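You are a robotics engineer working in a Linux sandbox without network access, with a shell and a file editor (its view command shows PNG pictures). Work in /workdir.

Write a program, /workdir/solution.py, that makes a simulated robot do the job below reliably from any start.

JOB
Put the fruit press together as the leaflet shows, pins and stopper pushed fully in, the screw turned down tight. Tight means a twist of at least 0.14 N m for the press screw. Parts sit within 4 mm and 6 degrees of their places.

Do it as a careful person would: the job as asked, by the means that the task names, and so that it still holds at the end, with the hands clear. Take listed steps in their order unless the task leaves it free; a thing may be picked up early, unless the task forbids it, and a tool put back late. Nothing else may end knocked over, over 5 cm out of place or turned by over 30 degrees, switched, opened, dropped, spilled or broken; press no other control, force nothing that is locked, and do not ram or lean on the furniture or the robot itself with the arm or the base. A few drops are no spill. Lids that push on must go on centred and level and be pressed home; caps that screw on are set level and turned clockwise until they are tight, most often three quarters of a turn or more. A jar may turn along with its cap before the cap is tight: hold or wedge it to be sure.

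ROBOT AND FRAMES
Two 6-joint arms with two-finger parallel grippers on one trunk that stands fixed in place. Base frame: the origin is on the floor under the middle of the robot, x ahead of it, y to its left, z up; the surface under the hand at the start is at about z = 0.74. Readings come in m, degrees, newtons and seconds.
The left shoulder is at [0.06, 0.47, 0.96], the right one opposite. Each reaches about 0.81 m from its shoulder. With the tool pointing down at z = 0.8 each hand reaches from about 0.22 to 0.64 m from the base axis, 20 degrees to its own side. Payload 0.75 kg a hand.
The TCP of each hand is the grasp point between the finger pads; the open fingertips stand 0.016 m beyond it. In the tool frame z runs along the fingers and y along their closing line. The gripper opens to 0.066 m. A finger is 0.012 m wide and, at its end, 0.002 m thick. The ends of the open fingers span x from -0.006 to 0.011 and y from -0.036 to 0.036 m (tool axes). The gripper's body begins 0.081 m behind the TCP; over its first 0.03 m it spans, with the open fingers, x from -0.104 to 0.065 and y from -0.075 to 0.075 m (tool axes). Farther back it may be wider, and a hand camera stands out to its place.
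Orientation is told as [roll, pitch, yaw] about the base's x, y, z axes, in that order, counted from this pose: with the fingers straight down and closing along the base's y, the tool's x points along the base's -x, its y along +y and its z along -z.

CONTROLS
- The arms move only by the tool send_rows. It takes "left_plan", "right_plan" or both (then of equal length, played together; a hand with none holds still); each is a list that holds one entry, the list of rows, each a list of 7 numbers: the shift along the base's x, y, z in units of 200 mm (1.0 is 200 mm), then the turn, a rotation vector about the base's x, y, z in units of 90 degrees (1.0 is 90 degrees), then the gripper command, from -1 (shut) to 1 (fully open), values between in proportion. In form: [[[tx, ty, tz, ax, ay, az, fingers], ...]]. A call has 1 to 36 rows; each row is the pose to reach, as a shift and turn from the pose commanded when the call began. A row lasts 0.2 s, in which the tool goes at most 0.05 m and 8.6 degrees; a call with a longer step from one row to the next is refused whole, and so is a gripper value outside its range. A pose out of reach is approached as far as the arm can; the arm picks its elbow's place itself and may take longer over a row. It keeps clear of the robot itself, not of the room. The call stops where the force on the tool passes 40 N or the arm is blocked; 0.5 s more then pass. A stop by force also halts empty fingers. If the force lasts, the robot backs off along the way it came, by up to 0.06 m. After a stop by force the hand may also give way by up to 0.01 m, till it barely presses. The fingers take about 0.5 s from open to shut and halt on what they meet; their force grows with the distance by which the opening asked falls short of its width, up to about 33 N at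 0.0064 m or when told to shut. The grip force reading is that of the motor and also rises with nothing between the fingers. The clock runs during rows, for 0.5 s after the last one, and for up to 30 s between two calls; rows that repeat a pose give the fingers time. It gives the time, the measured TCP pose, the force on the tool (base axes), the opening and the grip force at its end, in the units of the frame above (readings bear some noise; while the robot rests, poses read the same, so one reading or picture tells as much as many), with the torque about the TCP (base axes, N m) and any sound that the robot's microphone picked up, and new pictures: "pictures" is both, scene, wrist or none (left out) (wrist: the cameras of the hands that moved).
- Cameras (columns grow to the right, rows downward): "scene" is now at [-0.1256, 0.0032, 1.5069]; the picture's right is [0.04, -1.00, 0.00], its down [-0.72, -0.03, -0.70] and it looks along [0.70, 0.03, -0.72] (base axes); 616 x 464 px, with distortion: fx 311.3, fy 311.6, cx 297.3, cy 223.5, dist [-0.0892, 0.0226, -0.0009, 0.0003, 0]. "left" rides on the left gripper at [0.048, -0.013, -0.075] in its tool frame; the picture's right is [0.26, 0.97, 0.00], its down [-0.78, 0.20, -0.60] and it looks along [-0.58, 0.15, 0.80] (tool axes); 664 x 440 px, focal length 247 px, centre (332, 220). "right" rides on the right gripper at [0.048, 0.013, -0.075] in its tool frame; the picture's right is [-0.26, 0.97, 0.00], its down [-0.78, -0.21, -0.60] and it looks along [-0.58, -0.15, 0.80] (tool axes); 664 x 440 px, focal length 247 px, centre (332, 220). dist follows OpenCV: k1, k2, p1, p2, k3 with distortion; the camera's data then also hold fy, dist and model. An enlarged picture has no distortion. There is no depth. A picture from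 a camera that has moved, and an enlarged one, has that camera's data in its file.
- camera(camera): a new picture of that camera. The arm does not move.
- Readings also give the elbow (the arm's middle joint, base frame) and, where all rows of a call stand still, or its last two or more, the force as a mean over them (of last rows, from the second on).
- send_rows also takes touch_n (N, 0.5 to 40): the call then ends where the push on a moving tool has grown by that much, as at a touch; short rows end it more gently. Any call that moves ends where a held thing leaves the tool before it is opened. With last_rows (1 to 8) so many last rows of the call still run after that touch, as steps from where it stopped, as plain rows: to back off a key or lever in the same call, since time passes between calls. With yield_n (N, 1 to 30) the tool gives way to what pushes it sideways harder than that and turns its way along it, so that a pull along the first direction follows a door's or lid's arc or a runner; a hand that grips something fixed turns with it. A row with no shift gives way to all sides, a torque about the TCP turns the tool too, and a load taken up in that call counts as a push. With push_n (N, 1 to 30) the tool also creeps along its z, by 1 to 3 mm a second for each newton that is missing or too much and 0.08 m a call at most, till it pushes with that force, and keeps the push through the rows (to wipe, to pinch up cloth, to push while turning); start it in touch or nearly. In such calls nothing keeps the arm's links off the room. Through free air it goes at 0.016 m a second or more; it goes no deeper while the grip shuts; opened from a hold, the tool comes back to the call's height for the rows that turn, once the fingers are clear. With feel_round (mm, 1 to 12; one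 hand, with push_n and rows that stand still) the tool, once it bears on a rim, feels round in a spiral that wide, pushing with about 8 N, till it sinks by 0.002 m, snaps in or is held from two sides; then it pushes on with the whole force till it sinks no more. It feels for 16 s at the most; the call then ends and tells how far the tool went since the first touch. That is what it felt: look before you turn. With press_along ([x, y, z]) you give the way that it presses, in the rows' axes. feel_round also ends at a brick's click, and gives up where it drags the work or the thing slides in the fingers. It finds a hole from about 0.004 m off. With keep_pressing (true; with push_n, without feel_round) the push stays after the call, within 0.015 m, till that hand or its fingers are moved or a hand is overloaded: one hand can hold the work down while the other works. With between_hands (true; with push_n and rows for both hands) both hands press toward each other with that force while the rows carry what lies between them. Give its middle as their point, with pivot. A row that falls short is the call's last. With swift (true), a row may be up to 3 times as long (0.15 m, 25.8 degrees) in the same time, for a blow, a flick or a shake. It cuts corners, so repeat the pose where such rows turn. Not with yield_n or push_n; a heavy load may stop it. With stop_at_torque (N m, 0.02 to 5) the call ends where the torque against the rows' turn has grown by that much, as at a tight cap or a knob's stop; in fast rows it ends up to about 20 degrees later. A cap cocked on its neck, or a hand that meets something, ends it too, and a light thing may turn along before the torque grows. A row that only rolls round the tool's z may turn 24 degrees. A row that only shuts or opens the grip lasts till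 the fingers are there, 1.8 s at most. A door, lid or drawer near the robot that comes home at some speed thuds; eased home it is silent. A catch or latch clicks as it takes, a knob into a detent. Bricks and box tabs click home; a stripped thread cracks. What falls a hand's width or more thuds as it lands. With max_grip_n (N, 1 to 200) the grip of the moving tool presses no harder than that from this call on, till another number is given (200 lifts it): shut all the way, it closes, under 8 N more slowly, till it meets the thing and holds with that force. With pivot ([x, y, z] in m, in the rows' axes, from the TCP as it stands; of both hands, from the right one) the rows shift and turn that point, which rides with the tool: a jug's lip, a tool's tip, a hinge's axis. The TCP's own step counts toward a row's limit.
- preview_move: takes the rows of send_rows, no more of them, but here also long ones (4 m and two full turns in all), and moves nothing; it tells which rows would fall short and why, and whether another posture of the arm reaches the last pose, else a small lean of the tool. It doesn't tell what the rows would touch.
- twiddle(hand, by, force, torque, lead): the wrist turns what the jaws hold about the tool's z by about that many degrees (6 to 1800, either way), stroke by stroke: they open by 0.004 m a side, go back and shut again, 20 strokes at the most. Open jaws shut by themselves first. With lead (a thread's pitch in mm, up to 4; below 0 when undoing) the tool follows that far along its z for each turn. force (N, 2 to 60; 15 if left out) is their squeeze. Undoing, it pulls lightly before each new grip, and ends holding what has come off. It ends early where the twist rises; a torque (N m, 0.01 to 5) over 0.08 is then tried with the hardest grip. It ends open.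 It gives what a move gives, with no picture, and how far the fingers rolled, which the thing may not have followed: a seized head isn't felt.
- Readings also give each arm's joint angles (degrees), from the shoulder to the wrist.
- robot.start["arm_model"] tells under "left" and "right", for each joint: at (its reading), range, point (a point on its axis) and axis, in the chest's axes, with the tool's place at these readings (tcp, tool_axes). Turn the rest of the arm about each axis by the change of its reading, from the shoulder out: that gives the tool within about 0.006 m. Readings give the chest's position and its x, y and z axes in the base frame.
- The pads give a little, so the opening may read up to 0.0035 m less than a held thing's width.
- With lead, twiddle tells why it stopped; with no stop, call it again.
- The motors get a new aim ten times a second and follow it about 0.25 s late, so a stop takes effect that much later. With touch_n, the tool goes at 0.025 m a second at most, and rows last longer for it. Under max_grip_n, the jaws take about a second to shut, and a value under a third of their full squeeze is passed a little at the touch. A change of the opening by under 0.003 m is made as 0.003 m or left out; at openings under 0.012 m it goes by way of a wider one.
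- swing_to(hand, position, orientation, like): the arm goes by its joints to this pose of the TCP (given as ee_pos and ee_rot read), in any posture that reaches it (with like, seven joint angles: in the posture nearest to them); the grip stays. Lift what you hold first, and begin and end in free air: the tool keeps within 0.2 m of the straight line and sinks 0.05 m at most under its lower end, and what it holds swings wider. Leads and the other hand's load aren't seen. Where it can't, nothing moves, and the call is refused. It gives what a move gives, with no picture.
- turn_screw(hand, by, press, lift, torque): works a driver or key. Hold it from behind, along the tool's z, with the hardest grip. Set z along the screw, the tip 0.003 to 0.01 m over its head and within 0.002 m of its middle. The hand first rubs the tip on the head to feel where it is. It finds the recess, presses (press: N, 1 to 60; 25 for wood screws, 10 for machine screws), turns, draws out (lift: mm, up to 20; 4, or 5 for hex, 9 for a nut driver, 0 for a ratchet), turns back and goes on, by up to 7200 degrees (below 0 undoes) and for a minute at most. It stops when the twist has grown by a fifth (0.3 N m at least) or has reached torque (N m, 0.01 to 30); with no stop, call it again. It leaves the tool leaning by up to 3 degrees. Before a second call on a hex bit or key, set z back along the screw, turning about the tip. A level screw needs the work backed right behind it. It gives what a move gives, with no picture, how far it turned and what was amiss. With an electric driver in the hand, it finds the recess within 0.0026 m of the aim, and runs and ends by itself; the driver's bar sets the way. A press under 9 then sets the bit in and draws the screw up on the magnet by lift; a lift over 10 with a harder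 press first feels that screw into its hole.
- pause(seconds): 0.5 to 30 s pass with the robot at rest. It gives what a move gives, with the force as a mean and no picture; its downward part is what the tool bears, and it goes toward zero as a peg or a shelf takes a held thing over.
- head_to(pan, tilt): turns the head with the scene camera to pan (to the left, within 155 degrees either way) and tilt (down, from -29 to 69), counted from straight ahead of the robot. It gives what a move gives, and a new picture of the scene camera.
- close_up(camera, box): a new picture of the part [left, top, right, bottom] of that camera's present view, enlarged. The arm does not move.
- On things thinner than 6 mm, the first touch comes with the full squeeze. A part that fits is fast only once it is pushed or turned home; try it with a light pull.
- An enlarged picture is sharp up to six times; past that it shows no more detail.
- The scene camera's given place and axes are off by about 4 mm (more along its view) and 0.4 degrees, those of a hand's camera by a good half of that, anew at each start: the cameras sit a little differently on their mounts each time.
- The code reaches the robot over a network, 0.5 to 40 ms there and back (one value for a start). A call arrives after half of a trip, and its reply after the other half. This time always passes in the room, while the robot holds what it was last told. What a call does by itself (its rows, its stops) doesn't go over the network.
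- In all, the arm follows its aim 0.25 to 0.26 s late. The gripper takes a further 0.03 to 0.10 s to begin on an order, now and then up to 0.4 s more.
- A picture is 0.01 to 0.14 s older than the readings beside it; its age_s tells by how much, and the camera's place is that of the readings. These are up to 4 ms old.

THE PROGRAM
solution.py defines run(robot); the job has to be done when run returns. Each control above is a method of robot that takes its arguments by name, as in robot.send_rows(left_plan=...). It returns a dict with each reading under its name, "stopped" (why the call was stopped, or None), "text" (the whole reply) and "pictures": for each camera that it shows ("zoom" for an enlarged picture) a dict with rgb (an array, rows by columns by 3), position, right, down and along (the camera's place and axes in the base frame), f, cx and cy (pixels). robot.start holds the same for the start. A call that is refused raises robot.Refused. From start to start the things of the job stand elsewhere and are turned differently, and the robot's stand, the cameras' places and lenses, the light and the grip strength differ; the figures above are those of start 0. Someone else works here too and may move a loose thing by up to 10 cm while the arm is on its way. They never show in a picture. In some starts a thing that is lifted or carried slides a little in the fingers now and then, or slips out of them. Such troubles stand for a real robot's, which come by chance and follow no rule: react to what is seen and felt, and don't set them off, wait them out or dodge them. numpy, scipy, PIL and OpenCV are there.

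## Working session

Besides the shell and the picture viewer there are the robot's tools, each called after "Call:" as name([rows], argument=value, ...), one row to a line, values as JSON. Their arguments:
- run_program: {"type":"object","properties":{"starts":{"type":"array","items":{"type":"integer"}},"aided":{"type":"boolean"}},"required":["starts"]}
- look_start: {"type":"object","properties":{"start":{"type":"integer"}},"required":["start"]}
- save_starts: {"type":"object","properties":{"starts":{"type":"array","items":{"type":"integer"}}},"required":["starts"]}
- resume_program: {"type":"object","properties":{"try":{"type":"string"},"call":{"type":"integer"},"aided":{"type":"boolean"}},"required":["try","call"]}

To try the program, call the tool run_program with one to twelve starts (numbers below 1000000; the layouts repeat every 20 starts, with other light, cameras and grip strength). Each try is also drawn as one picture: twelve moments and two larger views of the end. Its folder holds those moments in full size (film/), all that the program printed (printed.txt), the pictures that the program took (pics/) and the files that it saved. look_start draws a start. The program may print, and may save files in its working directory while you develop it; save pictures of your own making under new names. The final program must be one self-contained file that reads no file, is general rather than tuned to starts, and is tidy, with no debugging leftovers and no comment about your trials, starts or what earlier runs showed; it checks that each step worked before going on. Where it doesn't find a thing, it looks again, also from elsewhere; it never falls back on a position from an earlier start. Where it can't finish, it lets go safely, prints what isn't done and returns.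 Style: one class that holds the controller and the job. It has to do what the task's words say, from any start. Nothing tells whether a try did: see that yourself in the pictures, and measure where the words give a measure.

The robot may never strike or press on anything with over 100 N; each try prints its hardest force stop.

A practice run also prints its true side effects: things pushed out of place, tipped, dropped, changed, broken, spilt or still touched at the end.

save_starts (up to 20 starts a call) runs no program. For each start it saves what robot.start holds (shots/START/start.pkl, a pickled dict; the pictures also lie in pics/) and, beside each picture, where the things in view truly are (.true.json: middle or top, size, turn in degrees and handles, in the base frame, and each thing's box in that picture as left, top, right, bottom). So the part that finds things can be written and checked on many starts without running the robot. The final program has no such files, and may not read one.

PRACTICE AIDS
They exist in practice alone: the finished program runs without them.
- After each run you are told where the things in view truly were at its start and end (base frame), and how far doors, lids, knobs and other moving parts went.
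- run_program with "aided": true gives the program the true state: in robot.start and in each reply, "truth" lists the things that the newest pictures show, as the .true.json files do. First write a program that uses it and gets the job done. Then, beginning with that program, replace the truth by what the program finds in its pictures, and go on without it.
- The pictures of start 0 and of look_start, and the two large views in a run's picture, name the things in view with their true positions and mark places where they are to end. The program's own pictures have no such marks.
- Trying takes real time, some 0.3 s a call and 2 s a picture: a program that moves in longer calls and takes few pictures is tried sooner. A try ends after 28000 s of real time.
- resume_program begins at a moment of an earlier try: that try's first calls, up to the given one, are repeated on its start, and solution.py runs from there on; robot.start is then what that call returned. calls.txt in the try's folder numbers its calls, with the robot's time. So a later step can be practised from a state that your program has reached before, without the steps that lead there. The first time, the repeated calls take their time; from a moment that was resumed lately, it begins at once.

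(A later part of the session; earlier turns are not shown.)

```bash
cd /workdir && cat src/d_motion.py
```

```text
    # ------------------------------------------------------------ where the hands truly are

    def error_terms(self, hand, joints):
        """The twists that make up the way from the tool's reading to its true pose; the last six are local."""
        arm = links(hand, joints)
        per_joint = jacobian(arm)
        return np.c_[2 * per_joint, 0.6 * per_joint * joint_play(arm)[0], spread(1.2, 0.8, arm.tool[:3, :3]),
                     spread(1.5, 0.4), spread(1.0, 0.2)]

    def note(self, reply):
        """Bring the model of the robot up to these readings."""
        for hand, arm in self.arms.items():
            axes = Rotation.from_euler('xyz', reply[f'{hand}_ee_rot'], degrees=True).as_matrix() @ FINGERS_DOWN
            read = pose_of(reply[f'{hand}_ee_pos'], axes)
            joints = np.delete(reply[f'{hand}_joint angles'], 2) * JOINT_SIGNS[hand]
            per_joint = jacobian(links(hand, joints)) * np.repeat([1 / MM, 300], 3)[:, None]
            miss = twist_between(links(hand, joints).tool, read) * np.repeat([1 / MM, 300], 3)
            joints = joints + np.linalg.solve(per_joint.T @ per_joint + 4 * np.eye(6), per_joint.T @ miss)
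            if arm.joints is not None:
                fade = np.r_[np.ones(24), np.full(6, np.exp(-abs(joints - arm.joints).max() / 20))]
                arm.error, arm.doubt = fade * arm.error, np.outer(fade, fade) * arm.doubt + np.diag(1 - fade ** 2)
            arm.read, arm.joints, arm.width = read, joints, reply[f'{hand}_gripper_width']
            arm.force = np.array(reply[f'{hand}_ft_force'])
            self.put(hand, twisted(read, self.error_terms(hand, joints) @ arm.error))
            frames = links(hand, joints)
            self.pose[f'{hand} upper arm'], self.pose[f'{hand} forearm'] = frames.upper, frames.fore
            for finger in (1, -1):
                self.pose[f'{hand} finger {finger}'] = self.pose[hand] @ at(y=finger * arm.width / 2 / MM)
        return reply

    def hand_spread(self, hand):
        """The twists by which the hand's true pose is uncertain."""
        arm = self.arms[hand]
        terms, floor = self.error_terms(hand, arm.joints), spread(1.2, 0.3)
        return np.linalg.cholesky(1.5 * terms @ arm.doubt @ terms.T + floor @ floor.T)

    def learn(self, hand, result):
        """Take the pose that a fit has found for the hand into the model of its error."""
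        arm = self.arms[hand]
        terms = self.error_terms(hand, arm.joints)
        arm.doubt[24:, 24:] += 0.5 * np.eye(6)
        gain = arm.doubt @ terms.T @ np.linalg.inv(terms @ arm.doubt @ terms.T + result.doubt[hand])
        arm.error = arm.error + gain @ (twist_between(arm.read, self.pose[hand]) - terms @ arm.error)
        arm.doubt = arm.doubt - gain @ terms @ arm.doubt
        left = twist_between(arm.read, self.pose[hand]) - terms @ arm.error
        arm.error[24:] += np.linalg.solve(terms[:, 24:], left)

    def joints_for(self, hand, pose):
        """The joint readings at which the tool truly has this pose; None if it is out of reach."""
        joints = solve_arm(hand, pose)
        if joints is None:
            joints = solve_arm(hand, shifted(pose, 0.015 * unit(SHOULDER[hand] - pose[:3, 3]) + 0.015 * UP))
        for _ in range(2):
            if joints is not None:
                joints = solve_arm(hand, twisted(pose, -self.error_terms(hand, joints) @ self.arms[hand].error))
        return joints

    # ------------------------------------------------------------ keeping clear

    def obstacles(self, hand, ignore=()):
        own = self.family(hand) + [f'{hand} upper arm', f'{hand} forearm', *ignore]
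        return self.solids([name for name in self.shape if name not in own])

    def hull(self, hand, width, loaded=False):
        """Points on the hand at this opening, and on its load, in the tool frame."""
        points = [self.shape[hand].skin]
        points += [self.shape[f'{hand} finger {finger}'].skin + (0, finger * width / 2, 0) for finger in (1, -1)]
        if loaded and self.arms[hand].holds:
            points += [carry(inverse(self.pose[hand]) @ self.pose[name], self.shape[name].skin)
                       for name in self.family(self.arms[hand].holds)]
        return np.concatenate(points)

    def room(self, points, obstacles, enough=0.03):
        """The least distance of these points from the obstacles and the table."""
        frames, sizes = obstacles
        extent = np.einsum('mij,mj->mi', abs(frames[:, :3, :3]), sizes[:, :3]) + enough
        low, high = frames[:, :3, 3] - extent, frames[:, :3, 3] + extent
        near = ((low < points.max(axis=0)) & (high > points.min(axis=0))).all(axis=1)
        least = min(enough, points[:, 2].min() - TABLE)
        close = ((points[:, None] > low[near]) & (points[:, None] < high[near])).all(axis=2)
        if close.any():
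            near[near] = close.any(axis=0)
            least = min(least, distances(points[close.any(axis=1)], frames[near], sizes[near]).min())
        return least

    def arm_room(self, hand, joints, hull, obstacles):
        arm = links(hand, joints)
        tool = twisted(arm.tool, self.error_terms(hand, joints) @ self.arms[hand].error)
        forearm = np.linspace(arm.pivots[2], arm.pivots[3], 12)
        return min(self.room(carry(tool, hull), obstacles), self.room(forearm, obstacles, 0.07) - 0.04)

    def route(self, hand, goal):
        """Joint angles along a free way from where the arm is to the goal, with as wide a berth as can be had."""
        arm, obstacles = self.arms[hand], self.obstacles(hand)
        hull = self.hull(hand, arm.width, loaded=True)
        ends = [(links(hand, joints).tool, self.arm_room(hand, joints, hull, obstacles))
                for joints in (arm.joints, goal)]
        known = {}

        def length(start, end):
            return abs((end - start) * (2, 2, 1.5, 1, 1, 0.6)).max()

        def berth(start, end):
            """The least room along a stretch; near the ends of the way, less than elsewhere will do."""
            key = start.tobytes() + end.tobytes()
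            if key not in known:
                known[key] = 0.03
                for joints in np.linspace(start, end, int(length(start, end) / 2.5) + 2):
                    tool, room = links(hand, joints).tool, self.arm_room(hand, joints, hull, obstacles)
                    due = min(least - 0.002 + 0.15 * gap(pose, tool)[0] * MM for pose, least in ends)
                    if room < due:
                        known[key] = min(known[key], room * max(1, 0.012 / max(due, 0.002)))
                    if known[key] < 0.005:
                        break
            return known[key]

        def above(joints):
            tool, stops = links(hand, joints).tool, [joints]
            for height in (0.04, 0.09, 0.15, 0.25):
                inward = unit(SHOULDER[hand] - tool[:3, 3])
                higher = [solve_arm(hand, shifted(tool, height * UP + back * inward)) for back in (0, 0.03, 0.07)]
                stops += [stop for stop in higher if stop is not None and stop[2] > 29 and stop[4] > 12 and length(joints, stop) < 90][:1]
                stops.append(joints + (0, -90 * height, 0, 0, 0, 0))
            return stops

        def anywhere(joints):
            stop = joints + self.random.normal(0, 1, 6) * (12, 12, 14, 10, 15, 10) + (0, -14, 4, 0, 0, 0)
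            return np.clip(stop, (-90, -60, 29, -165, 15, -165), (90, 62, 140, 165, 118, 165))

        ways = [[arm.joints, first, last, goal] for first in above(arm.joints) for last in above(goal)]
        ways.sort(key=lambda way: sum(map(length, way, way[1:])))
        ways += [[arm.joints, anywhere(arm.joints), anywhere(goal), goal] for _ in range(150)]
        for wanted, count in ((0.022, 81), (0.012, None), (0.005, None)):
            for way in ways[:count]:
                if all(berth(way[k], way[k + 1]) >= wanted for k in (0, 2, 1)):
                    return [stop for before, stop in zip(way, way[1:]) if stop is not before]
        raise RuntimeError(f'the {hand} arm has no free way')

    # ------------------------------------------------------------ moving

    def send(self, hand, aims, **options):
        """Give the motors these joint angles, one a row. Tells whether all rows ran."""
        arm = self.arms[hand]
        poses = []
        for joints in aims:
            pose = links(hand, np.clip(joints, *JOINT_RANGE)).tool
            start = poses[-1] if poses else arm.aim
            count = int(max(np.divide(gap(start, pose), (140, 24)))) + 1
            poses += [twisted(start, twist_between(start, pose) * (k + 1) / count) for k in range(count)]
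        while poses:
            count = next((k for k, pose in enumerate(poses[:36]) if gap(arm.aim, pose)[1] > 160), 36)
            batch, poses = poses[:count], poses[count:]
            rows = [[*(twist_between(arm.aim, pose) / np.repeat([0.2, np.pi / 2], 3)).tolist(), 2 * arm.grip / OPEN - 1]
                    for pose in batch]
            reply = self.note(self.robot.send_rows(**{f'{hand}_plan': [rows]}, swift=True, **options))
            arm.aim = batch[-1]
            if reply['stopped'] or 'short by' in reply['text']:
                arm.aim = links(hand, arm.joints - self.play(hand, arm.joints)[0]).tool
                arm.adrift = True
                return False
        return True

    def play(self, hand, joints):
        """How far each joint comes to rest beyond its aim, and how far friction holds it back."""
        arm = self.arms[hand]
        sag, friction = joint_play(links(hand, joints), WEIGHTS.get(kind_of(arm.holds or ''), 0.0))
        return sag + arm.trim, friction

    def follow(self, hand, path, push=None):
        """Lead the joints along a path, leaning the aims against sag and friction, and then let them rest.

        A push, in newtons, builds up at the tool along the way. Without one the way is taken to be free.
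        """
        arm = self.arms[hand]
        aims = []
        for k, (before, joints) in enumerate(zip([arm.joints] + path, path)):
            frames = links(hand, joints)
            sag, friction = self.play(hand, joints)
            give = joint_give(frames, STILL if push is None else push * (k + 1) / len(path), frames.tool[:3, 3])
            way = np.clip((joints - before + 0.05 * give) / 0.02, -1, 1)
            aims.append(joints - sag + give + friction * way)
        whole = self.send(hand, aims + aims[-1:] * 2 + [joints - sag])
        if whole and push is None and len(path) > 2:
            miss = max(np.divide(gap(frames.tool, arm.read), (10, 3)))
            if arm.adrift or miss > 1:
                arm.aim, arm.adrift = twisted(arm.aim, twist_between(frames.tool, arm.read)), False
                whole = miss < 2
            else:
                arm.trim = arm.trim + 0.1 * np.clip(arm.joints - joints, -0.6, 0.6)
        if not whole and push is None:
            raise RuntimeError(f'the {hand} arm was stopped on its way')

    def travel(self, hand, pose):
        """Go to a pose by a free way."""
        goal = self.joints_for(hand, pose)
        if goal is None:
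            raise RuntimeError(f'the {hand} hand cannot reach its goal')
        path, start = [], self.arms[hand].joints
        for joints in self.route(hand, goal):
            count = int(abs((joints - start) / (4, 4, 5, 9, 8, 13)).max()) + 3
            share = (1 - np.cos(np.linspace(0, np.pi, count + 1)[1:])) / 4 + np.linspace(0, 0.5, count + 1)[1:]
            path += list(start + share[:, None] * (joints - start))
            start = joints
        self.follow(hand, path)

    def trace(self, hand, poses, push=None):
        """Lead the tool through poses that lie close together."""
        path = [self.arms[hand].joints]
        for pose in poses:
            path.append(self.joints_for(hand, pose))
            if path[-1] is None or abs(path[-1] - path[-2]).max() > 30:
                raise RuntimeError(f'the {hand} hand cannot reach its goal')
        self.follow(hand, path[1:], push)

    def glide(self, hand, pose, pace=0.008, push=None):
        """Move the tool in a straight line, by steps of at most the pace."""
        start = self.pose[hand]
        count = int(max(np.divide(gap(start, pose), (pace / MM, 3)))) + 1
        self.trace(hand, [twisted(start, twist_between(start, pose) * (k + 1) / count) for k in range(count)], push)

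    def settle(self, hand, name, goal, axis, slack, tries=8):
        """Bring the hand, or what it holds, to a goal: within the slack across the axis, and loosely along it.

        Every joint that moves stops a little off its mark, so as few are moved as will do.
        """
        arm = self.arms[hand]
        weights = np.diag(np.repeat([1 / slack, 1 / np.radians(1.0)], 3))
        weights[:3, :3] += np.outer(axis, axis) * (1 / 0.002 - 1 / slack)
        for _ in range(tries):
            miss = weights @ twist_between(self.pose[name], goal)
            if np.linalg.norm(miss) < 1:
                return True
            if max(np.divide(gap(self.pose[name], goal), (10, 5))) > 1:
                break
            frames = links(hand, arm.joints)
            effect = weights @ jacobian(frames, self.pose[name][:3, 3])
            scatter = 0.04 + 0.6 * MM * np.linalg.norm(np.linalg.pinv(jacobian(frames), 0.02)[:, :3], axis=1)
            options = []
            for chosen in list(product((0, 1), repeat=6))[1:]:
                part = effect * chosen
                step = np.linalg.solve(part.T @ part + 0.03 * np.eye(6), part.T @ miss)
                left = ((miss - part @ step) ** 2).sum() + 0.3 * ((part * scatter) ** 2).sum()
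                options.append((left + 0.03 * step @ step, step))
            self.follow(hand, [arm.joints + min(options, key=lambda option: option[0])[1]])
        return False

    def set_fingers(self, hand, width, rows=3):
        arm = self.arms[hand]
        arm.grip = float(np.clip(width, 0, OPEN))
        self.note(self.robot.send_rows(**{f'{hand}_plan': [[[0] * 6 + [2 * arm.grip / OPEN - 1]] * rows]}))

    def park_pose(self, hand):
        return pose_of([0.24, 0.56 * SIDE[hand], 1.12], FINGERS_DOWN)

    def park(self, hand):
        if gap(self.pose[hand], self.park_pose(hand))[0] > 40:
            self.travel(hand, self.park_pose(hand))

    def wake(self, hand):
        """Take the arm out of the scene camera's way, from a known aim."""
        pose = self.park_pose(hand)
        angles = Rotation.from_matrix(pose[:3, :3] @ FINGERS_DOWN).as_euler('xyz', degrees=True)
        rise = max(0.0, 1.13 - self.arms[hand].read[2, 3])
        self.note(self.robot.send_rows(**{f'{hand}_plan': [[[0, 0, rise / 0.2 * k / 6, 0, 0, 0, 1] for k in range(1, 7)]]}))
        self.note(self.robot.swing_to(hand=hand, position=pose[:3, 3].tolist(), orientation=angles.tolist(),
                                      like=np.insert(solve_arm(hand, pose) * JOINT_SIGNS[hand], 2, 0).tolist()))
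        self.arms[hand].aim = pose
```

```bash
cd /workdir && cat src/f_handling.py
```

```text
    # ------------------------------------------------------------ choosing grasps

    def strain(self, hand, pose, hull, obstacles):
        """How awkward a pose of the hand is: zero with room and reach to spare, infinite with none."""
        joints = self.joints_for(hand, pose)
        if joints is None or joints[2] < 26:
            return np.inf
        room = self.arm_room(hand, joints, hull, obstacles)
        spare = np.array([(66 - joints[1]) / 7, (joints[2] - 22) / 32, (joints[4] - 6) / 16,
                          (168 - abs(joints[3:]).max()) / 20, (room + 0.0005) / 0.006])
        return np.maximum(1 / spare - 1, 0).sum() if spare.min() > 0 else np.inf

    def leaned(self, hand, pose, degrees):
        """The tool turned about its point so that the wrist comes nearer to the shoulder."""
        axis = unit(np.cross(pose[:3, 2], pose[:3, 3] - SHOULDER[hand]))
        return twisted(pose, np.r_[0, 0, 0, np.radians(degrees) * axis])

    def way_to_take(self, hand, name, grasp, obstacles):
        """The least awkward pose for this grasp on the part where it is."""
        hull, options = self.hull(hand, grasp.opening), []
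        for yaw in TURNS[kind_of(name)]:
            pose = self.pose[name] @ at(yaw=yaw) @ grasp.pose
            for lean in (0, 3, 6):
                tool = self.leaned(hand, pose, lean)
                options.append(Record(cost=self.strain(hand, tool, hull, obstacles) + lean / 6, yaw=yaw,
                                      tool=inverse(self.pose[name]) @ tool))
                if options[-1].cost < 0.5 + lean / 6:
                    break
        return min(options, key=lambda option: option.cost)

    def way_to_leave(self, hand, name, tool, width, place, obstacles):
        """The least awkward turn of the part in its place, and depth for letting go, with the tool so on the part."""
        hull, options = self.hull(hand, width + 0.003), []
        for yaw in place.turns or TURNS[kind_of(name)]:
            mouth = shifted(place.pose @ at(yaw=yaw), -place.depth * place.axis)
            before = self.strain(hand, shifted(mouth, -(place.lead + 0.015) * place.axis) @ tool, hull, obstacles) / 2
            for depth in np.unique(np.minimum(place.least + np.array([0, 3, 6, 12]) * MM, place.most)):
                cost = before + (place.most - depth) / 0.012
                if cost < np.inf:
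                    cost += self.strain(hand, shifted(mouth, depth * place.axis) @ tool, hull, obstacles)
                options.append(Record(cost=cost, mouth=mouth, depth=depth))
        return min(options, key=lambda option: option.cost)

    def around_place(self, name, place, ignore=()):
        """The solids that the hand has to keep clear of when it leaves a part in its place."""
        return self.solids([thing for thing in self.things()
                            if thing not in (name, *ignore) and kind_of(thing) != place.snug])

    def plan(self, name, place, hands=SIDE, ignore=()):
        """The least awkward hand and grasp for bringing a part to a place."""
        best = Record(cost=np.inf)
        here = self.solids([thing for thing in self.things() if thing not in ignore])
        there = self.around_place(name, place, ignore)
        for hand, grasp in product(hands, GRASPS[kind_of(name)]):
            if grasp.bother < best.cost:
                take = self.way_to_take(hand, name, grasp, here)
                cost = grasp.bother + take.cost
                if cost < best.cost:
                    cost += self.way_to_leave(hand, name, grasp.pose, grasp.width, place, there).cost
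                if cost < best.cost:
                    best = Record(cost=cost, hand=hand, grasp=grasp, take=take)
        return best

    def way_out(self, hand, pose, width):
        """A shift that takes the open fingers clear of what lies between them."""
        hull, obstacles, options = self.hull(hand, width), self.obstacles(hand), []
        for angle in range(-90, 91, 15):
            shift = -0.04 * pose[:3, :3] @ turn('y', angle)[:, 2]
            if shift[2] > -0.003:
                costs = [self.strain(hand, shifted(pose, share * shift), hull, obstacles) for share in (0.2, 0.5, 1)]
                options.append((np.minimum(costs, 50).sum() + abs(angle) / 200 - 10 * shift[2], shift))
        return min(options, key=lambda option: option[0])[1]

    # ------------------------------------------------------------ taking and placing

    def looseness(self, name):
        """The twists by which a part that nothing holds may be off its known pose."""
        return spread(*LOOSENESS.get(kind_of(name), (1.2, (1.5, 1.5, 0))), self.pose[name][:3, :3])

    def sight(self, hand, name, body=None, doubt=None, around=()):
        """Look at a part with the hand's and the scene's camera, and fit the hand and the body that bears the part.

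        Tells whether the part was seen there.
        """
        body, doubt = (name, self.looseness(name)) if body is None else (body, doubt)
        views = [self.look(hand), self.look('scene', np.concatenate([self.bounds(name), *around]))]
        result = self.fit(views, {hand: self.hand_spread(hand), body: doubt})
        if result.share[name] < 0.65:
            first = self.pose[body]
            if self.fit(views, {body: 4 * doubt}, self.visible(body)).share[name] > result.share[name] + 0.08:
                result = self.fit(views, {hand: self.hand_spread(hand), body: doubt})
            else:
                self.put(body, first)
        if result.overall > 0.45:
            self.learn(hand, result)
        self.last_sight = result
        return result.share[name] > 0.45

    def sight_load(self, hand, scale=1.0, around=()):
        """Find how the held part sits in the fingers."""
        arm = self.arms[hand]
        doubt = spread(scale * np.array([1, 0.4, 1]), scale * np.array([1, 1.5, 0.7]), self.pose[hand][:3, :3])
        self.pose[f'{hand} grip'] = self.pose[hand]
        if not self.grips(hand) or not self.sight(hand, arm.holds, f'{hand} grip', doubt, around):
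            raise RuntimeError(f'the {arm.holds} is not seen in the fingers')

    def grips(self, hand):
        """Whether the fingers still stand as far apart as on the part that they took."""
        arm = self.arms[hand]
        return arm.holds is not None and arm.width > max(arm.held_width - 0.006, 0.001)

    def take(self, name, plan):
        hand, grasp, arm = plan.hand, plan.grasp, self.arms[plan.hand]
        self.park(OTHER[hand])
        shift = self.way_out(hand, self.pose[name] @ plan.take.tool, grasp.opening)
        arm.grip = grasp.opening
        self.travel(hand, shifted(self.pose[name] @ plan.take.tool, shift))
        if not self.sight(hand, name):
            raise RuntimeError(f'the {name} is not where it was')
        tool = self.pose[name] @ plan.take.tool
        self.glide(hand, tool)
        self.settle(hand, hand, tool, tool[:3, 2], 0.0015, 3)
        if gap(self.pose[hand], tool)[0] > 6:
            raise RuntimeError(f'the hand does not get to the {name}')
        self.set_fingers(hand, 0)
        if not max(grasp.width - 0.006, 0.001) < arm.width < grasp.width + 0.003:
            raise RuntimeError(f'the {name} is not in the fingers')
        self.hold(hand, name, self.pose[name] @ at(yaw=plan.take.yaw) @ grasp.pose)
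        self.lift(hand)
        self.sight_load(hand, 2)

    def hold(self, hand, name, meant):
        """Let a part ride on the hand, squared up between the fingers as the grasp was meant."""
        tool, arm = self.pose[hand], self.arms[hand]
        squared = twisted(meant, np.r_[tool[:3, 1] * ((tool[:3, 3] - meant[:3, 3]) @ tool[:3, 1]),
                                       np.cross(meant[:3, 1], tool[:3, 1])])
        self.put(name, squared @ inverse(meant) @ self.pose[name])
        self.parent[name], arm.holds, arm.held_width = f'{hand} grip', name, arm.width

    def lift(self, hand, way=UP):
        """Draw the held part out of what it stands in."""
        points, obstacles = self.bounds(self.arms[hand].holds), self.obstacles(hand)
        length = next((length for length in np.arange(0.025, 0.08, 0.005)
                       if self.room(points + length * way, obstacles) > 0.012), 0.03)
        self.glide(hand, shifted(self.pose[hand], length * way), 0.006, STILL)

    def let_go(self, hand):
        """Open the fingers as far as there is room for them, and draw back."""
        arm = self.arms[hand]
        obstacles = self.obstacles(hand)
        widths = np.clip(arm.width + np.array([24, 18, 13, 9, 6]) * MM, 0.0125, OPEN)
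        opening = next((width for width in widths
                        if self.room(carry(self.pose[hand], self.hull(hand, width)), obstacles) > 0.003), widths[-1])
        if arm.holds:
            self.parent[arm.holds], arm.holds = None, None
        self.set_fingers(hand, opening)
        self.glide(hand, shifted(self.pose[hand], self.way_out(hand, self.pose[hand], opening)), 0.006)

    def tool_for(self, hand, pose):
        """The pose of the tool that brings its load to this pose."""
        return pose @ inverse(self.pose[self.arms[hand].holds]) @ self.pose[hand]

    def insert(self, hand, place):
        """Lead the held part into its place, far enough for letting go. Returns the pose that it should sink to."""
        arm, axis = self.arms[hand], place.axis
        name = arm.holds
        leave = self.way_to_leave(hand, name, inverse(self.pose[name]) @ self.pose[hand], arm.width, place,
                                  self.around_place(name, place))
        self.say('leave', leave.cost, leave.depth)
        if leave.cost == np.inf:
            raise RuntimeError(f'the {name} cannot be put in as it is held')
        around, entered = [carry(leave.mouth, self.shape[name].skin)], min(0.003, leave.depth - 0.0015)

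        def depth():
            return (self.pose[name] - leave.mouth)[:3, 3] @ axis

        def tool_at(depth):
            return self.tool_for(hand, shifted(leave.mouth, depth * axis))

        self.travel(hand, tool_at(-place.lead - 0.025))
        self.sight_load(hand, 1, around)
        for attempt in range(12):
            self.glide(hand, tool_at(entered - 0.007), push=STILL if attempt else None)
            self.sight_load(hand, 0.5, around)
            ok = self.settle(hand, name, shifted(leave.mouth, (entered - 0.006) * axis), axis, place.play, 3)
            self.say('settled', ok, twist_between(leave.mouth, self.pose[name]))
            for force in (0.5, 2.5):
                if depth() < entered:
                    self.glide(hand, tool_at(min(entered + 0.001, leave.depth)), 0.003, force * axis * (entered > 0))
                    self.say('pressed', twist_between(leave.mouth, self.pose[name]))
            if depth() < entered:
                continue
            for force in (0, 2, 4, 6):
                if depth() < leave.depth - 0.0012:
                    self.glide(hand, tool_at(leave.depth), 0.004, force * axis)
                    self.say('deeper', force, twist_between(leave.mouth, self.pose[name]))
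            self.sight_load(hand, 0.7, around)
            self.say('in', leave.depth * 1000, twist_between(leave.mouth, self.pose[name]))
            if depth() > leave.depth - 0.0025 and gap(leave.mouth, self.pose[name])[1] < 3:
                return shifted(leave.mouth, place.depth * axis)
        raise RuntimeError(f'the {name} does not go in')

    def push_home(self, hand, place):
        """Push the held part along its axis, harder as long as it is not fully in."""
        name = self.arms[hand].holds
        for force in (6, 10, 14):
            self.glide(hand, shifted(self.pose[hand], 0.001 * place.axis), 0.0004, force * place.axis)
            self.sight_load(hand)
            self.say('pushed', force, twist_between(place.pose, self.pose[name])[:3] * 1e3)
            if (place.pose - self.pose[name])[:3, 3] @ place.axis < 0.0008:
                break

    def set_down(self, hand, spot):
        """Put the held part on the table."""
        arm = self.arms[hand]
        name = arm.holds
        pose = self.way_to_leave(hand, name, inverse(self.pose[name]) @ self.pose[hand], arm.width, spot,
                                 self.around_place(name, spot)).mouth
        self.travel(hand, self.tool_for(hand, shifted(pose, 0.025 * UP)))
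        self.sight_load(hand)
        self.glide(hand, self.tool_for(hand, shifted(pose, 0.004 * UP)))
        self.glide(hand, self.tool_for(hand, pose), 0.002, -1.5 * UP)
        self.set_fingers(hand, max(arm.width + 0.006, 0.0125))
        self.let_go(hand)

    def fingertip(self, point, axes):
        """The pose of the tool that has its shut fingertips at a point."""
        return pose_of(point, axes) @ at(-3.6, 0, -15.3)

    def way_to_poke(self, name, goal, point, way):
        """The least awkward hand and tool poses for pushing a part at a point, the given way, to a goal."""
        sizes, around = self.shape[name].sizes, self.solids([thing for thing in self.things() if thing != name])
        now, then = ((pose @ self.shape[name].frames, sizes) for pose in (self.pose[name], goal))
        options = []
        for hand, swing, tilt, roll in product(SIDE, range(-60, 61, 30), range(15, 76, 15), (0, 180)):
            tool = self.fingertip(point, tool_axes(bearing(point - SHOULDER[hand]) + swing, tilt, roll))
            if self.joints_for(hand, tool) is not None:
                hull = self.hull(hand, 0)
                back = next((length for length in np.arange(0.004, 0.04, 0.002)
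                             if self.room(carry(tool, hull) - length * way, now) > 0.005), np.inf)
                if back < np.inf:
                    ahead = next((length for length in np.arange(-back, 0.04, 0.0005)
                                  if self.room(carry(tool, hull) + length * way, then) < 0), -back)
                    start, end = shifted(tool, -back * way), shifted(tool, ahead * way)
                    cost = sum(self.strain(hand, pose, hull, around) for pose in (start, end, shifted(start, 0.025 * UP)))
                    options.append(Record(cost=cost + back / 0.004 + 0.3 * (roll == 180), hand=hand, start=start, end=end))
        return min(options, key=lambda option: option.cost, default=Record(cost=np.inf))

    def poke(self, name, goal, point, way, force=0):
        """Push a part at a point with the shut fingertips, the given way, until it has the pose of the goal."""
        plan = self.way_to_poke(name, goal, point, way)
        self.say('poke', name, plan.cost)
        if plan.cost == np.inf:
            raise RuntimeError(f'no finger gets to the {name}')
        hand = plan.hand
        self.park(OTHER[hand])
        self.arms[hand].grip = 0
        self.travel(hand, shifted(plan.start, 0.025 * UP))
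        self.sight(hand, name)
        self.glide(hand, plan.start, 0.006)
        self.settle(hand, hand, plan.start, way, 0.0015, 2)
        self.glide(hand, plan.end, 0.002, force * way)
        self.glide(hand, shifted(plan.end, -0.007 * way), 0.004, STILL)
        self.glide(hand, shifted(self.pose[hand], 0.03 * UP))
        self.put(name, goal)
        return hand
```

```bash
cd /workdir && cat src/g_job.py harness.py fs.py build.sh
```

```text
    # ------------------------------------------------------------ the job

    def say(self, *words):
        pass

    def slots(self):
        return [seat(self.pose['base'] @ at(yaw=yaw) @ at(STAVE_RADIUS, 0, SLOT_FLOOR), 12, 4, 0.75)
                for yaw in (22.5, 67.5, 157.5, 112.5, -22.5, -67.5, -112.5, -157.5)]

    def places(self):
        base = self.pose['base']
        ahead, shoulder, top = base[:3, 0], SLOT_FLOOR + STAVE_SHOULDER, SLOT_FLOOR + STAVE_TOP
        return {
            'wide hoop': seat(base @ at(z=PLATFORM), shoulder - PLATFORM, -10, 1, lead=top - shoulder, most=-10, snug='stave'),
            'narrow hoop': seat(base @ at(z=shoulder), top - shoulder, 6, 1, most=6, snug='stave'),
            'plunger': seat(base @ at(z=PLATFORM), top - PLATFORM, 91, 1.2),
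            'cap': seat(base @ at(z=159), 12, 9, 1.2),
            'yoke': seat(base @ at(z=SOCKET_FLOOR, yaw=90), 50, 50, 0.75),
            'pin 0': seat(base @ PIN_HOLES[0] @ at(z=-23), 24, 24, 0.75, ahead),
            'pin 1': seat(base @ PIN_HOLES[1] @ at(z=-23), 24, 24, 0.75, ahead),
            'screw': seat(self.pose['yoke'] @ at(z=188.4), 36, 35, 1.5, turns=range(0, 360, 15)),
            'stopper': seat(base @ SPOUT @ at(z=-23), 24, 24, 1, ahead),
        }

    def choose_stave(self, index, costs):
        """The stave for this slot that leaves the easiest ones for the later slots."""
        waiting, options = [name for name in costs if name not in self.done], []
        for name in waiting:
            rest = np.array([costs[other][index + 1:] for other in waiting if other != name]).reshape(7 - index, 7 - index)
            plan = self.plan(name, self.slots()[index], ['left'])
            options.append((min(plan.cost, 99) + rest[linear_sum_assignment(rest)].sum(), name))
        return min(options)[1]

    def set_staves(self):
        staves = [f'stave {k}' for k in range(8)]
        costs = {name: [min(self.plan(name, slot, ['left'], staves).cost, 99) for slot in self.slots()] for name in staves}
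        for index, slot in enumerate(self.slots()):
            self.bring(self.choose_stave(index, costs), slot)

    def straighten(self):
        """See that all staves which are in stand upright; one that leans in its slot is pushed up."""
        for _ in range(10):
            for hand in SIDE:
                self.park(hand)
            staves = list(zip([name for name in self.done if kind_of(name) == 'stave'], self.slots()))
            views = [self.look('scene', self.bounds(*dict(staves)))]
            leaning = []
            for name, slot in staves * 2:
                share = self.review(views, name, [slot.pose @ at(pitch=lean) for lean in (0, 8, -8)])
            for name, slot in staves:
                lean = np.degrees(self.pose[name][:3, 2] @ slot.pose[:3, 0])
                if abs(lean) > 2.5:
                    leaning.append((name, slot, np.sign(lean)))
            self.say('leans', np.array([np.degrees(self.pose[name][:3, 2] @ slot.pose[:3, 0]) for name, slot in staves]))
            if not leaning:
                return
            name, slot, side = leaning[0]
            point = carry(self.pose[name], np.array([(1.7 if side > 0 else -6.8, 0, STAVE_TOP - 9)]) * MM)[0]
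            self.poke(name, slot.pose, point, -side * slot.pose[:3, 0])
        raise RuntimeError('the staves do not stand upright')

    def crank_tool(self, azimuth):
        """The pose of the left hand that has its fingertips in the way of the screw's bar at this azimuth."""
        hub = carry(self.pose['screw'], 0.098 * UP[None])[0]
        heading = bearing(hub - SHOULDER['left'])
        heading += 0.25 * wrapped(azimuth - heading - 180)
        return self.fingertip(hub + turn('z', azimuth) @ (0.04, 0, -0.007), tool_axes(heading, 57))

    def sweep(self, start, end, force=0.0):
        """Lead the fingertips clockwise round the screw. Returns the azimuth that they get to."""
        azimuths = np.linspace(start, end, int((start - end) / 7) + 4)[1:]
        self.trace('left', map(self.crank_tool, azimuths), force * turn('z', end - 90)[:, 0])
        tip = carry(self.pose['left'], np.array([(3.6, 0, 15.3)]) * MM)[0]
        return end + wrapped(bearing(tip - self.pose['screw'][:3, 3]) - end)

    def sight_screw(self):
        views = [self.look('left'), self.look('scene', self.bounds('screw', 'yoke'))]
        result = self.fit(views, {'left': self.hand_spread('left'), 'yoke': self.looseness('yoke'), 'screw': self.looseness('screw')})
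        if result.share['screw'] < 0.55:
            self.review(views, 'screw', [self.pose['screw'] @ at(yaw=yaw) for yaw in range(0, 180, 20)])
        elif result.overall > 0.45:
            self.learn('left', result)
        p, y = (inverse(self.pose['base']) @ self.pose[n] for n in ('screw', 'yoke'))
        self.say('screw %.2f %.2f' % (result.overall, result.share['screw']), p[:3, 3] * 1e3, bearing(p[:3, 1]), 'yoke', y[:3, 3] * 1e3)
        return wrapped(bearing(self.pose['screw'][:3, 1]) - 120, 180) + 120

    def tighten(self):
        """Push the bar of the screw round, half a turn at a time, until it does not give way any more."""
        self.park('right')
        self.arms['left'].grip = 0
        bar = wrapped(bearing(self.pose['screw'][:3, 1]) - 120, 180) + 120
        for _ in range(24):
            self.travel('left', shifted(self.crank_tool(bar + 35), 0.035 * UP))
            bar += wrapped(self.sight_screw() - bar, 180)
            left = (self.pose['screw'][2, 3] - TABLE - 0.179) / 0.008 * 360
            self.glide('left', self.crank_tool(bar + 35))
            finger = self.sweep(bar + 35, np.clip(bar + 17 - left + 200, 35, bar + 25))
            while finger > 40:
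                before, finger = finger, self.sweep(finger, finger - 12, 1.5)
                self.say('step', finger)
                if before - finger < 4:
                    self.mark('stiff')
                    return finger
            self.put('screw', self.pose['screw'] @ at(z=(finger - 17 - bar) * 8 / 360, yaw=finger - 17 - bar))
            self.glide('left', shifted(self.crank_tool(finger + 10), 0.035 * UP))
            bar = self.sight_screw()
        raise RuntimeError('the screw does not get tight')

    def spots(self, name):
        """Free places on the table for putting a part down, between the two arms."""
        others = self.solids([thing for thing in self.things() if thing != name])
        stance = STANCES.get(kind_of(name), [at()])[0]
        for (x, y), yaw in product(sorted(product((340, 280, 400), range(-180, 181, 60)), key=lambda xy: abs(xy[1])), (0,)):
            pose = at(x, y, TABLE / MM, yaw) @ stance
            if self.room(carry(pose, self.shape[name].skin) + 0.04 * UP, others, 0.05) > 0.039 and \
                    self.room(carry(pose, self.shape[name].skin) + 0.015 * UP, others, 0.05) > 0.0145:
                yield seat(pose, 0, 0, 2)

    def restage(self, name, place):
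        """Move a part to a spot on the table from where one grasp serves to bring it to its place."""
        known, options = self.pose[name], []
        for spot in self.spots(name):
            first = self.plan(name, spot)
            self.put(name, spot.pose)
            options.append((first.cost + self.plan(name, place).cost, first, spot))
            self.put(name, known)
            self.say('spot', spot.pose[:3, 3], first.cost, options[-1][0])
            if options[-1][0] < 10:
                break
        cost, first, spot = min(options, key=lambda option: option[0], default=(np.inf, None, None))
        if cost == np.inf:
            raise RuntimeError(f'no grasp serves for the {name}')
        self.take(name, first)
        self.set_down(first.hand, spot)
        if not self.sight(first.hand, name):
            raise RuntimeError(f'the {name} has not stayed where it was put')

    def bring(self, name, place):
        """Bring a part into its place."""
        plan = self.plan(name, place)
        if plan.cost > 30:
            self.restage(name, place)
            plan = self.plan(name, place)
        self.say('>>', name, plan.hand, plan.cost, plan.grasp.pose[:3, 3] * 1e3, plan.grasp.pose[:3, 2], plan.grasp.bother)
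        self.take(name, plan)
        home = self.insert(plan.hand, place)
        if kind_of(name) in ('pin', 'stopper'):
            self.push_home(plan.hand, place)
        self.let_go(plan.hand)
        self.put(name, home)
        seen = self.sight(plan.hand, name)
        self.say('<< final', name, seen, twist_between(home, self.pose[name]))
        self.done.append(name)
        self.mark(name)
"""practice harness: logs calls, draws fits, saves state"""
import sys,os,pickle,time,traceback
sys.path.insert(0,'/workdir')
import press
from press import *
from dv import overlay
from PIL import Image
np.set_printoptions(precision=2,suppress=True,linewidth=200)
S6=np.array([1e3]*3+[57.3]*3)
class Rob:
    def __init__(s,r,n=0): s.r=r; s.n=n; s.start=r.start; s.Refused=r.Refused; s.last=r.start; s.truth={}; s.log=[]; s.moves=[]
    def __getattr__(s,k):
        f=getattr(s.r,k)
        def g(**kw):
            r=f(**kw); s.n+=1
            if 'left_ee_pos' in r:
                s.last=r
                if r['stopped']: print('#',s.n,'STOP',r['stopped'])
                for l in r['text'].split('\n'):
                    if any(w in l for w in('sound','heard','click','thud','crack','short','slip')): print('#',s.n,l[:150])
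            if 'truth' in r: s.truth=r['truth']
            s.log.append((s.n,k,r.get('text')))
            return r
        return g
class Dev(PressBuilder):
    draw=True
    def fit(s,views,free,names=None,hunt=True):
        import inspect
        top=inspect.stack()[1].function not in('search',)
        if top and s.draw: pre=pickle.dumps((s.pose,s.parent,free,names,hunt,[(v.camera,v.f,v.centre,v.n) for v in views]))
        r=PressBuilder.fit(s,views,free,names,hunt)
        if top and s.draw:
            os.makedirs('fits',exist_ok=True); s.k=getattr(s,'k',0)+1
            open(f'fits/{views[-1].n:04d}_{s.k}.pkl','wb').write(pre)
            for v in views: Image.fromarray(overlay(s,v,names)).save(f'fits/{v.n:04d}.jpg',quality=88)
        return r
    def say(s,*w): print(s.robot.n,*[(x*S6).round(1) if isinstance(x,np.ndarray) and x.shape==(6,) else (round(x,3) if isinstance(x,float) else x) for x in w])
    def follow(s,hand,path,*a,**k):
        arm=s.arms[hand]; q0=arm.joints; tr=arm.trim.copy(); r=PressBuilder.follow(s,hand,path,*a,**k)
        s.robot.moves.append(dict(n=s.robot.n,hand=hand,q0=q0,path=np.array(path),q=arm.joints,trim=tr,holds=arm.holds,free=(a[0] if a else k.get('push')) is None,force=arm.force)); return r
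    def sight(s,hand,name,body=None,doubt=None,around=()):
        h0=s.pose[hand]; p0=s.pose[name]
        ok=PressBuilder.sight(s,hand,name,body,doubt,around); r=s.last_sight
        s.say('  sight',name,'all %.2f part %.2f/%d'%(r.overall,r.share[name],r.amount[name]),'hand',twist_between(h0,s.pose[hand]),'part',twist_between(p0,s.pose[name]),'w %.1f'%(s.arms[hand].width*1e3)); return ok
    def view_of(s,c,p):
        v=PressBuilder.view_of(s,c,p); v.n=s.robot.n; return v
    def mark(s,tag):
        d={k:v for k,v in s.__dict__.items() if k!='robot'}
        pickle.dump((d,s.robot.n,s.robot.start),open(f'state_{s.robot.n}.pkl','wb')); print('== MARK',tag,s.robot.n,'t',s.robot.last['time_s'])
def fresh(robot): return Dev(Rob(robot))
def resume(robot,run,n):
    import glob
    d,n,start=pickle.load(open(glob.glob(f'/workdir/runs/{run:03d}_*/state_{n}.pkl')[0] if isinstance(run,int) else f'/workdir/runs/{run}/state_{n}.pkl','rb'))
    b=Dev.__new__(Dev); b.__dict__.update(d); b.robot=Rob(robot,n); b.robot.start=start
    for name in b.things(): b.shape[name]=SHAPES[kind_of(name)]
    for h,a in b.arms.items():
        for f in (1,-1): b.shape[f'{h} finger {f}']=finger_shape(f)
        if h+' grip' not in b.pose: b.add(h+' grip',None,b.pose[h],h)
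        a.__dict__.setdefault('adrift',False); a.__dict__.setdefault('held_width',a.width)
        if a.trim.ndim>1: a.trim=a.trim[0]*.3
    return b
def finish(b): pickle.dump(b.robot.log,open('log.pkl','wb')); pickle.dump(b.robot.moves,open('moves.pkl','wb'))
import sys,glob
from dv import *
from PIL import ImageDraw
run=sorted(glob.glob(f'/workdir/runs/{sys.argv[1]}*'))[0]; ims=[]
for n in sys.argv[4:]:
    f=glob.glob(f'{run}/pics/{int(n[1:]):03d}_*.png')[0] if n[0]=='r' else f'{run}/fits/{int(n):04d}.jpg'
    i=Image.open(f).convert('RGB'); ImageDraw.Draw(i).text((3,3),n,fill=(255,255,0),font_size=20); ims.append(np.array(i))
sheet(ims,int(sys.argv[2]),sc=float(sys.argv[3]))
cat src/*.py > press.py
```

```bash
cd /workdir && sh build.sh && python -c "import press" && cat dv.py && ls runs
```

```text
"""offline helpers"""
import pickle, glob, json, time
from press import *
from PIL import Image
np.set_printoptions(precision=2,suppress=True,linewidth=200)
def overlay(b,view,names=None,sc=1):
    im=cv2.resize((255*(view.rgb/255.)**.75).astype(np.uint8),None,fx=sc,fy=sc,interpolation=cv2.INTER_CUBIC)
    s=b.samples(view,names or b.things())
    for u in s.where: cv2.circle(im,tuple((((u+.5)*sc-.5)*16).astype(int)),13,(0,255,0),-1,cv2.LINE_AA,4)
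    return im
def sheet(ims,cols=2,out='/workdir/tmp/m.png',sc=1):
    ims=[cv2.resize(i,None,fx=sc,fy=sc,interpolation=cv2.INTER_AREA) for i in ims]
    w=max(i.shape[1] for i in ims);h=max(i.shape[0] for i in ims); o=np.zeros((h*((len(ims)+cols-1)//cols),w*cols,3),np.uint8)
    for j,i in enumerate(ims): o[(j//cols)*h:(j//cols)*h+i.shape[0],(j%cols)*w:(j%cols)*w+i.shape[1]]=i
    Image.fromarray(o).save(out)
def true_world(b,layout):
    Z=740
    b.add('base',SHAPES['base'],at(585,50,Z)); b.add('rack',SHAPES['rack'],at(630,345,Z))
    for k,p in enumerate(POCKETS): b.add(f'stave {k}',SHAPES['stave'],b.pose['rack']@p)
    b.add('stand',SHAPES['stand'],at(565,-385,Z)); b.add('yoke',SHAPES['yoke'],at(565,-385,Z+4))
    b.add('block',SHAPES['block'],at(685.3,-165,Z)); b.add('screw',SHAPES['screw'],at(685.3,-165,Z+4))
    b.add('cradle',SHAPES['cradle'],at(591.7,-255,Z)); b.add('leaflet',SHAPES['leaflet'],b.pose['rack'])
    for n,s,p in zip(('pin 0','pin 1','stopper'),('pin','pin','stopper'),PIN_SEATS): b.add(n,SHAPES[s],b.pose['cradle']@p)
    for f in glob.glob(f'/workdir/shots/{layout%20}/pics/*.true.json'):
      for t in json.load(open(f))['things']:
        n={'wide black hoop':'wide hoop','narrow bright hoop':'narrow hoop','press plunger':'plunger','thrust cap':'cap'}.get(t['name'])
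        if n: b.add(n,SHAPES[n],at(1000*t['centre'][0],1000*t['centre'][1],Z))
002_start0
003_start0
004_start0
005_start1
005_start2
005_start3
006_start0
007_start0
008_start0
009_start0
010_start0
011_start0
012_start0
013_start0
014_start0
015_start0
016_start0
017_start0
018_start0
019_start0
020_start0
021_start0
022_start0
023_start0
024_start0
025_start0
026_start0
027_start0
028_start0
```

Call:
resume_program(try="020_start0", call=123)

```text
start 0: the program ran to its end; ended at 333 s after 76 calls; force stops 0; side effects: pr screw is still touched; picture: runs/029_start0/film.png
truly, at the start (base frame, m): basket stave middle [0.6, 0.441, 0.801], turned -90.0 degrees; basket stave middle [0.6, 0.377, 0.801], turned -90.0 degrees; basket stave middle [0.6, 0.313, 0.801], turned -90.0 degrees; basket stave middle [0.6, 0.249, 0.801], turned -90.0 degrees; basket stave middle [0.66, 0.441, 0.801], turned -90.0 degrees; basket stave middle [0.66, 0.377, 0.801], turned -90.0 degrees; basket stave middle [0.66, 0.313, 0.801], turned -90.0 degrees; basket stave middle [0.66, 0.249, 0.801], turned -90.0 degrees; wide black hoop middle [0.382, 0.277, 0.753], turned -82.0 degrees; narrow bright hoop middle [0.384, 0.468, 0.748], turned -107.0 degrees; press plunger middle [0.36, -0.065, 0.807], turned -67.0 degrees; thrust cap middle [0.468, -0.287, 0.75], turned -117.0 degrees; press yoke middle [0.565, -0.385, 0.856], turned 0.0 degrees; yoke pin middle [0.601, -0.213, 0.761], turned -90.0 degrees; yoke pin middle [0.601, -0.255, 0.761], turned -90.0 degrees; spout stopper middle [0.601, -0.297, 0.761], turned -90.0 degrees
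truly, at the end (base frame, m): basket stave middle [0.6, 0.441, 0.801], turned -90.0 degrees; basket stave middle [0.6, 0.377, 0.801], turned -90.0 degrees; basket stave middle [0.6, 0.313, 0.801], turned -90.0 degrees; basket stave middle [0.6, 0.249, 0.801], turned -90.0 degrees; basket stave middle [0.66, 0.441, 0.801], turned -90.0 degrees; basket stave middle [0.66, 0.377, 0.801], turned -90.0 degrees; basket stave middle [0.66, 0.313, 0.801], turned -90.0 degrees; basket stave middle [0.66, 0.249, 0.801], turned -90.0 degrees; wide black hoop middle [0.382, 0.277, 0.753], turned -82.0 degrees; narrow bright hoop middle [0.384, 0.468, 0.748], turned -107.0 degrees; press plunger middle [0.585, 0.047, 0.843], turned -95.0 degrees; thrust cap middle [0.585, 0.048, 0.909], turned -40.0 degrees; press yoke middle [0.586, 0.051, 0.876], turned 90.0 degrees; yoke pin middle [0.572, -0.047, 0.799], turned -90.0 degrees; yoke pin middle [0.572, 0.148, 0.799], turned -91.0 degrees; spout stopper middle [0.601, -0.297, 0.761], turned -90.0 degrees
art 0.89/63 hand [ 0.2 -0.3 -0.3 -0.1  0.1 -0. ] part [ 0.1 -0.3 -0.2 -0.   0.2 -0.2] w 16.2
187 in 24.0 [23.5  0.4  0.1  0.1  0.4 -0.2]
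190   sight pin 1 all 0.65 part 0.89/63 hand [ 0.  -0.  -0.1  0.   0.1  0. ] part [ 0.1 -0.1 -0.2  0.   0.1 -0.1] w 16.2
190 pushed 6 [-0.28  0.09 -0.38]
194   sight pin 1 all 0.66 part 0.82/100 hand [ 0.3  0.2  0.2  0.1 -0.   0. ] part [-1.6  0.2 -2.4 -0.  -4.2 -0.3] w 34.3
194 << final pin 1 True [-1.6  0.2 -2.4 -0.  -4.2 -0.3]
== MARK pin 1 194 t 319.2
194 >> screw right 3.908 [ 0.  0. 97.] [ 0.54  0.77 -0.34] 0.3
198   sight screw all 0.77 part 0.82/113 hand [-1.1  1.8 -2.6 -0.   0.2  0.2] part [-0.1  0.2 -0.   0.4  0.  -0.2] w 53.6
Traceback (most recent call last):
  File "/workdir/press.py", line 1536, in bring
    self.take(name, plan)
    ~~~~~~~~~^^^^^^^^^^^^
  File "/workdir/press.py", line 1248, in take
    raise RuntimeError(f'the hand does not get to the {name}')
RuntimeError: the hand does not get to the screw
== MARK fail 199 t 333.0
```

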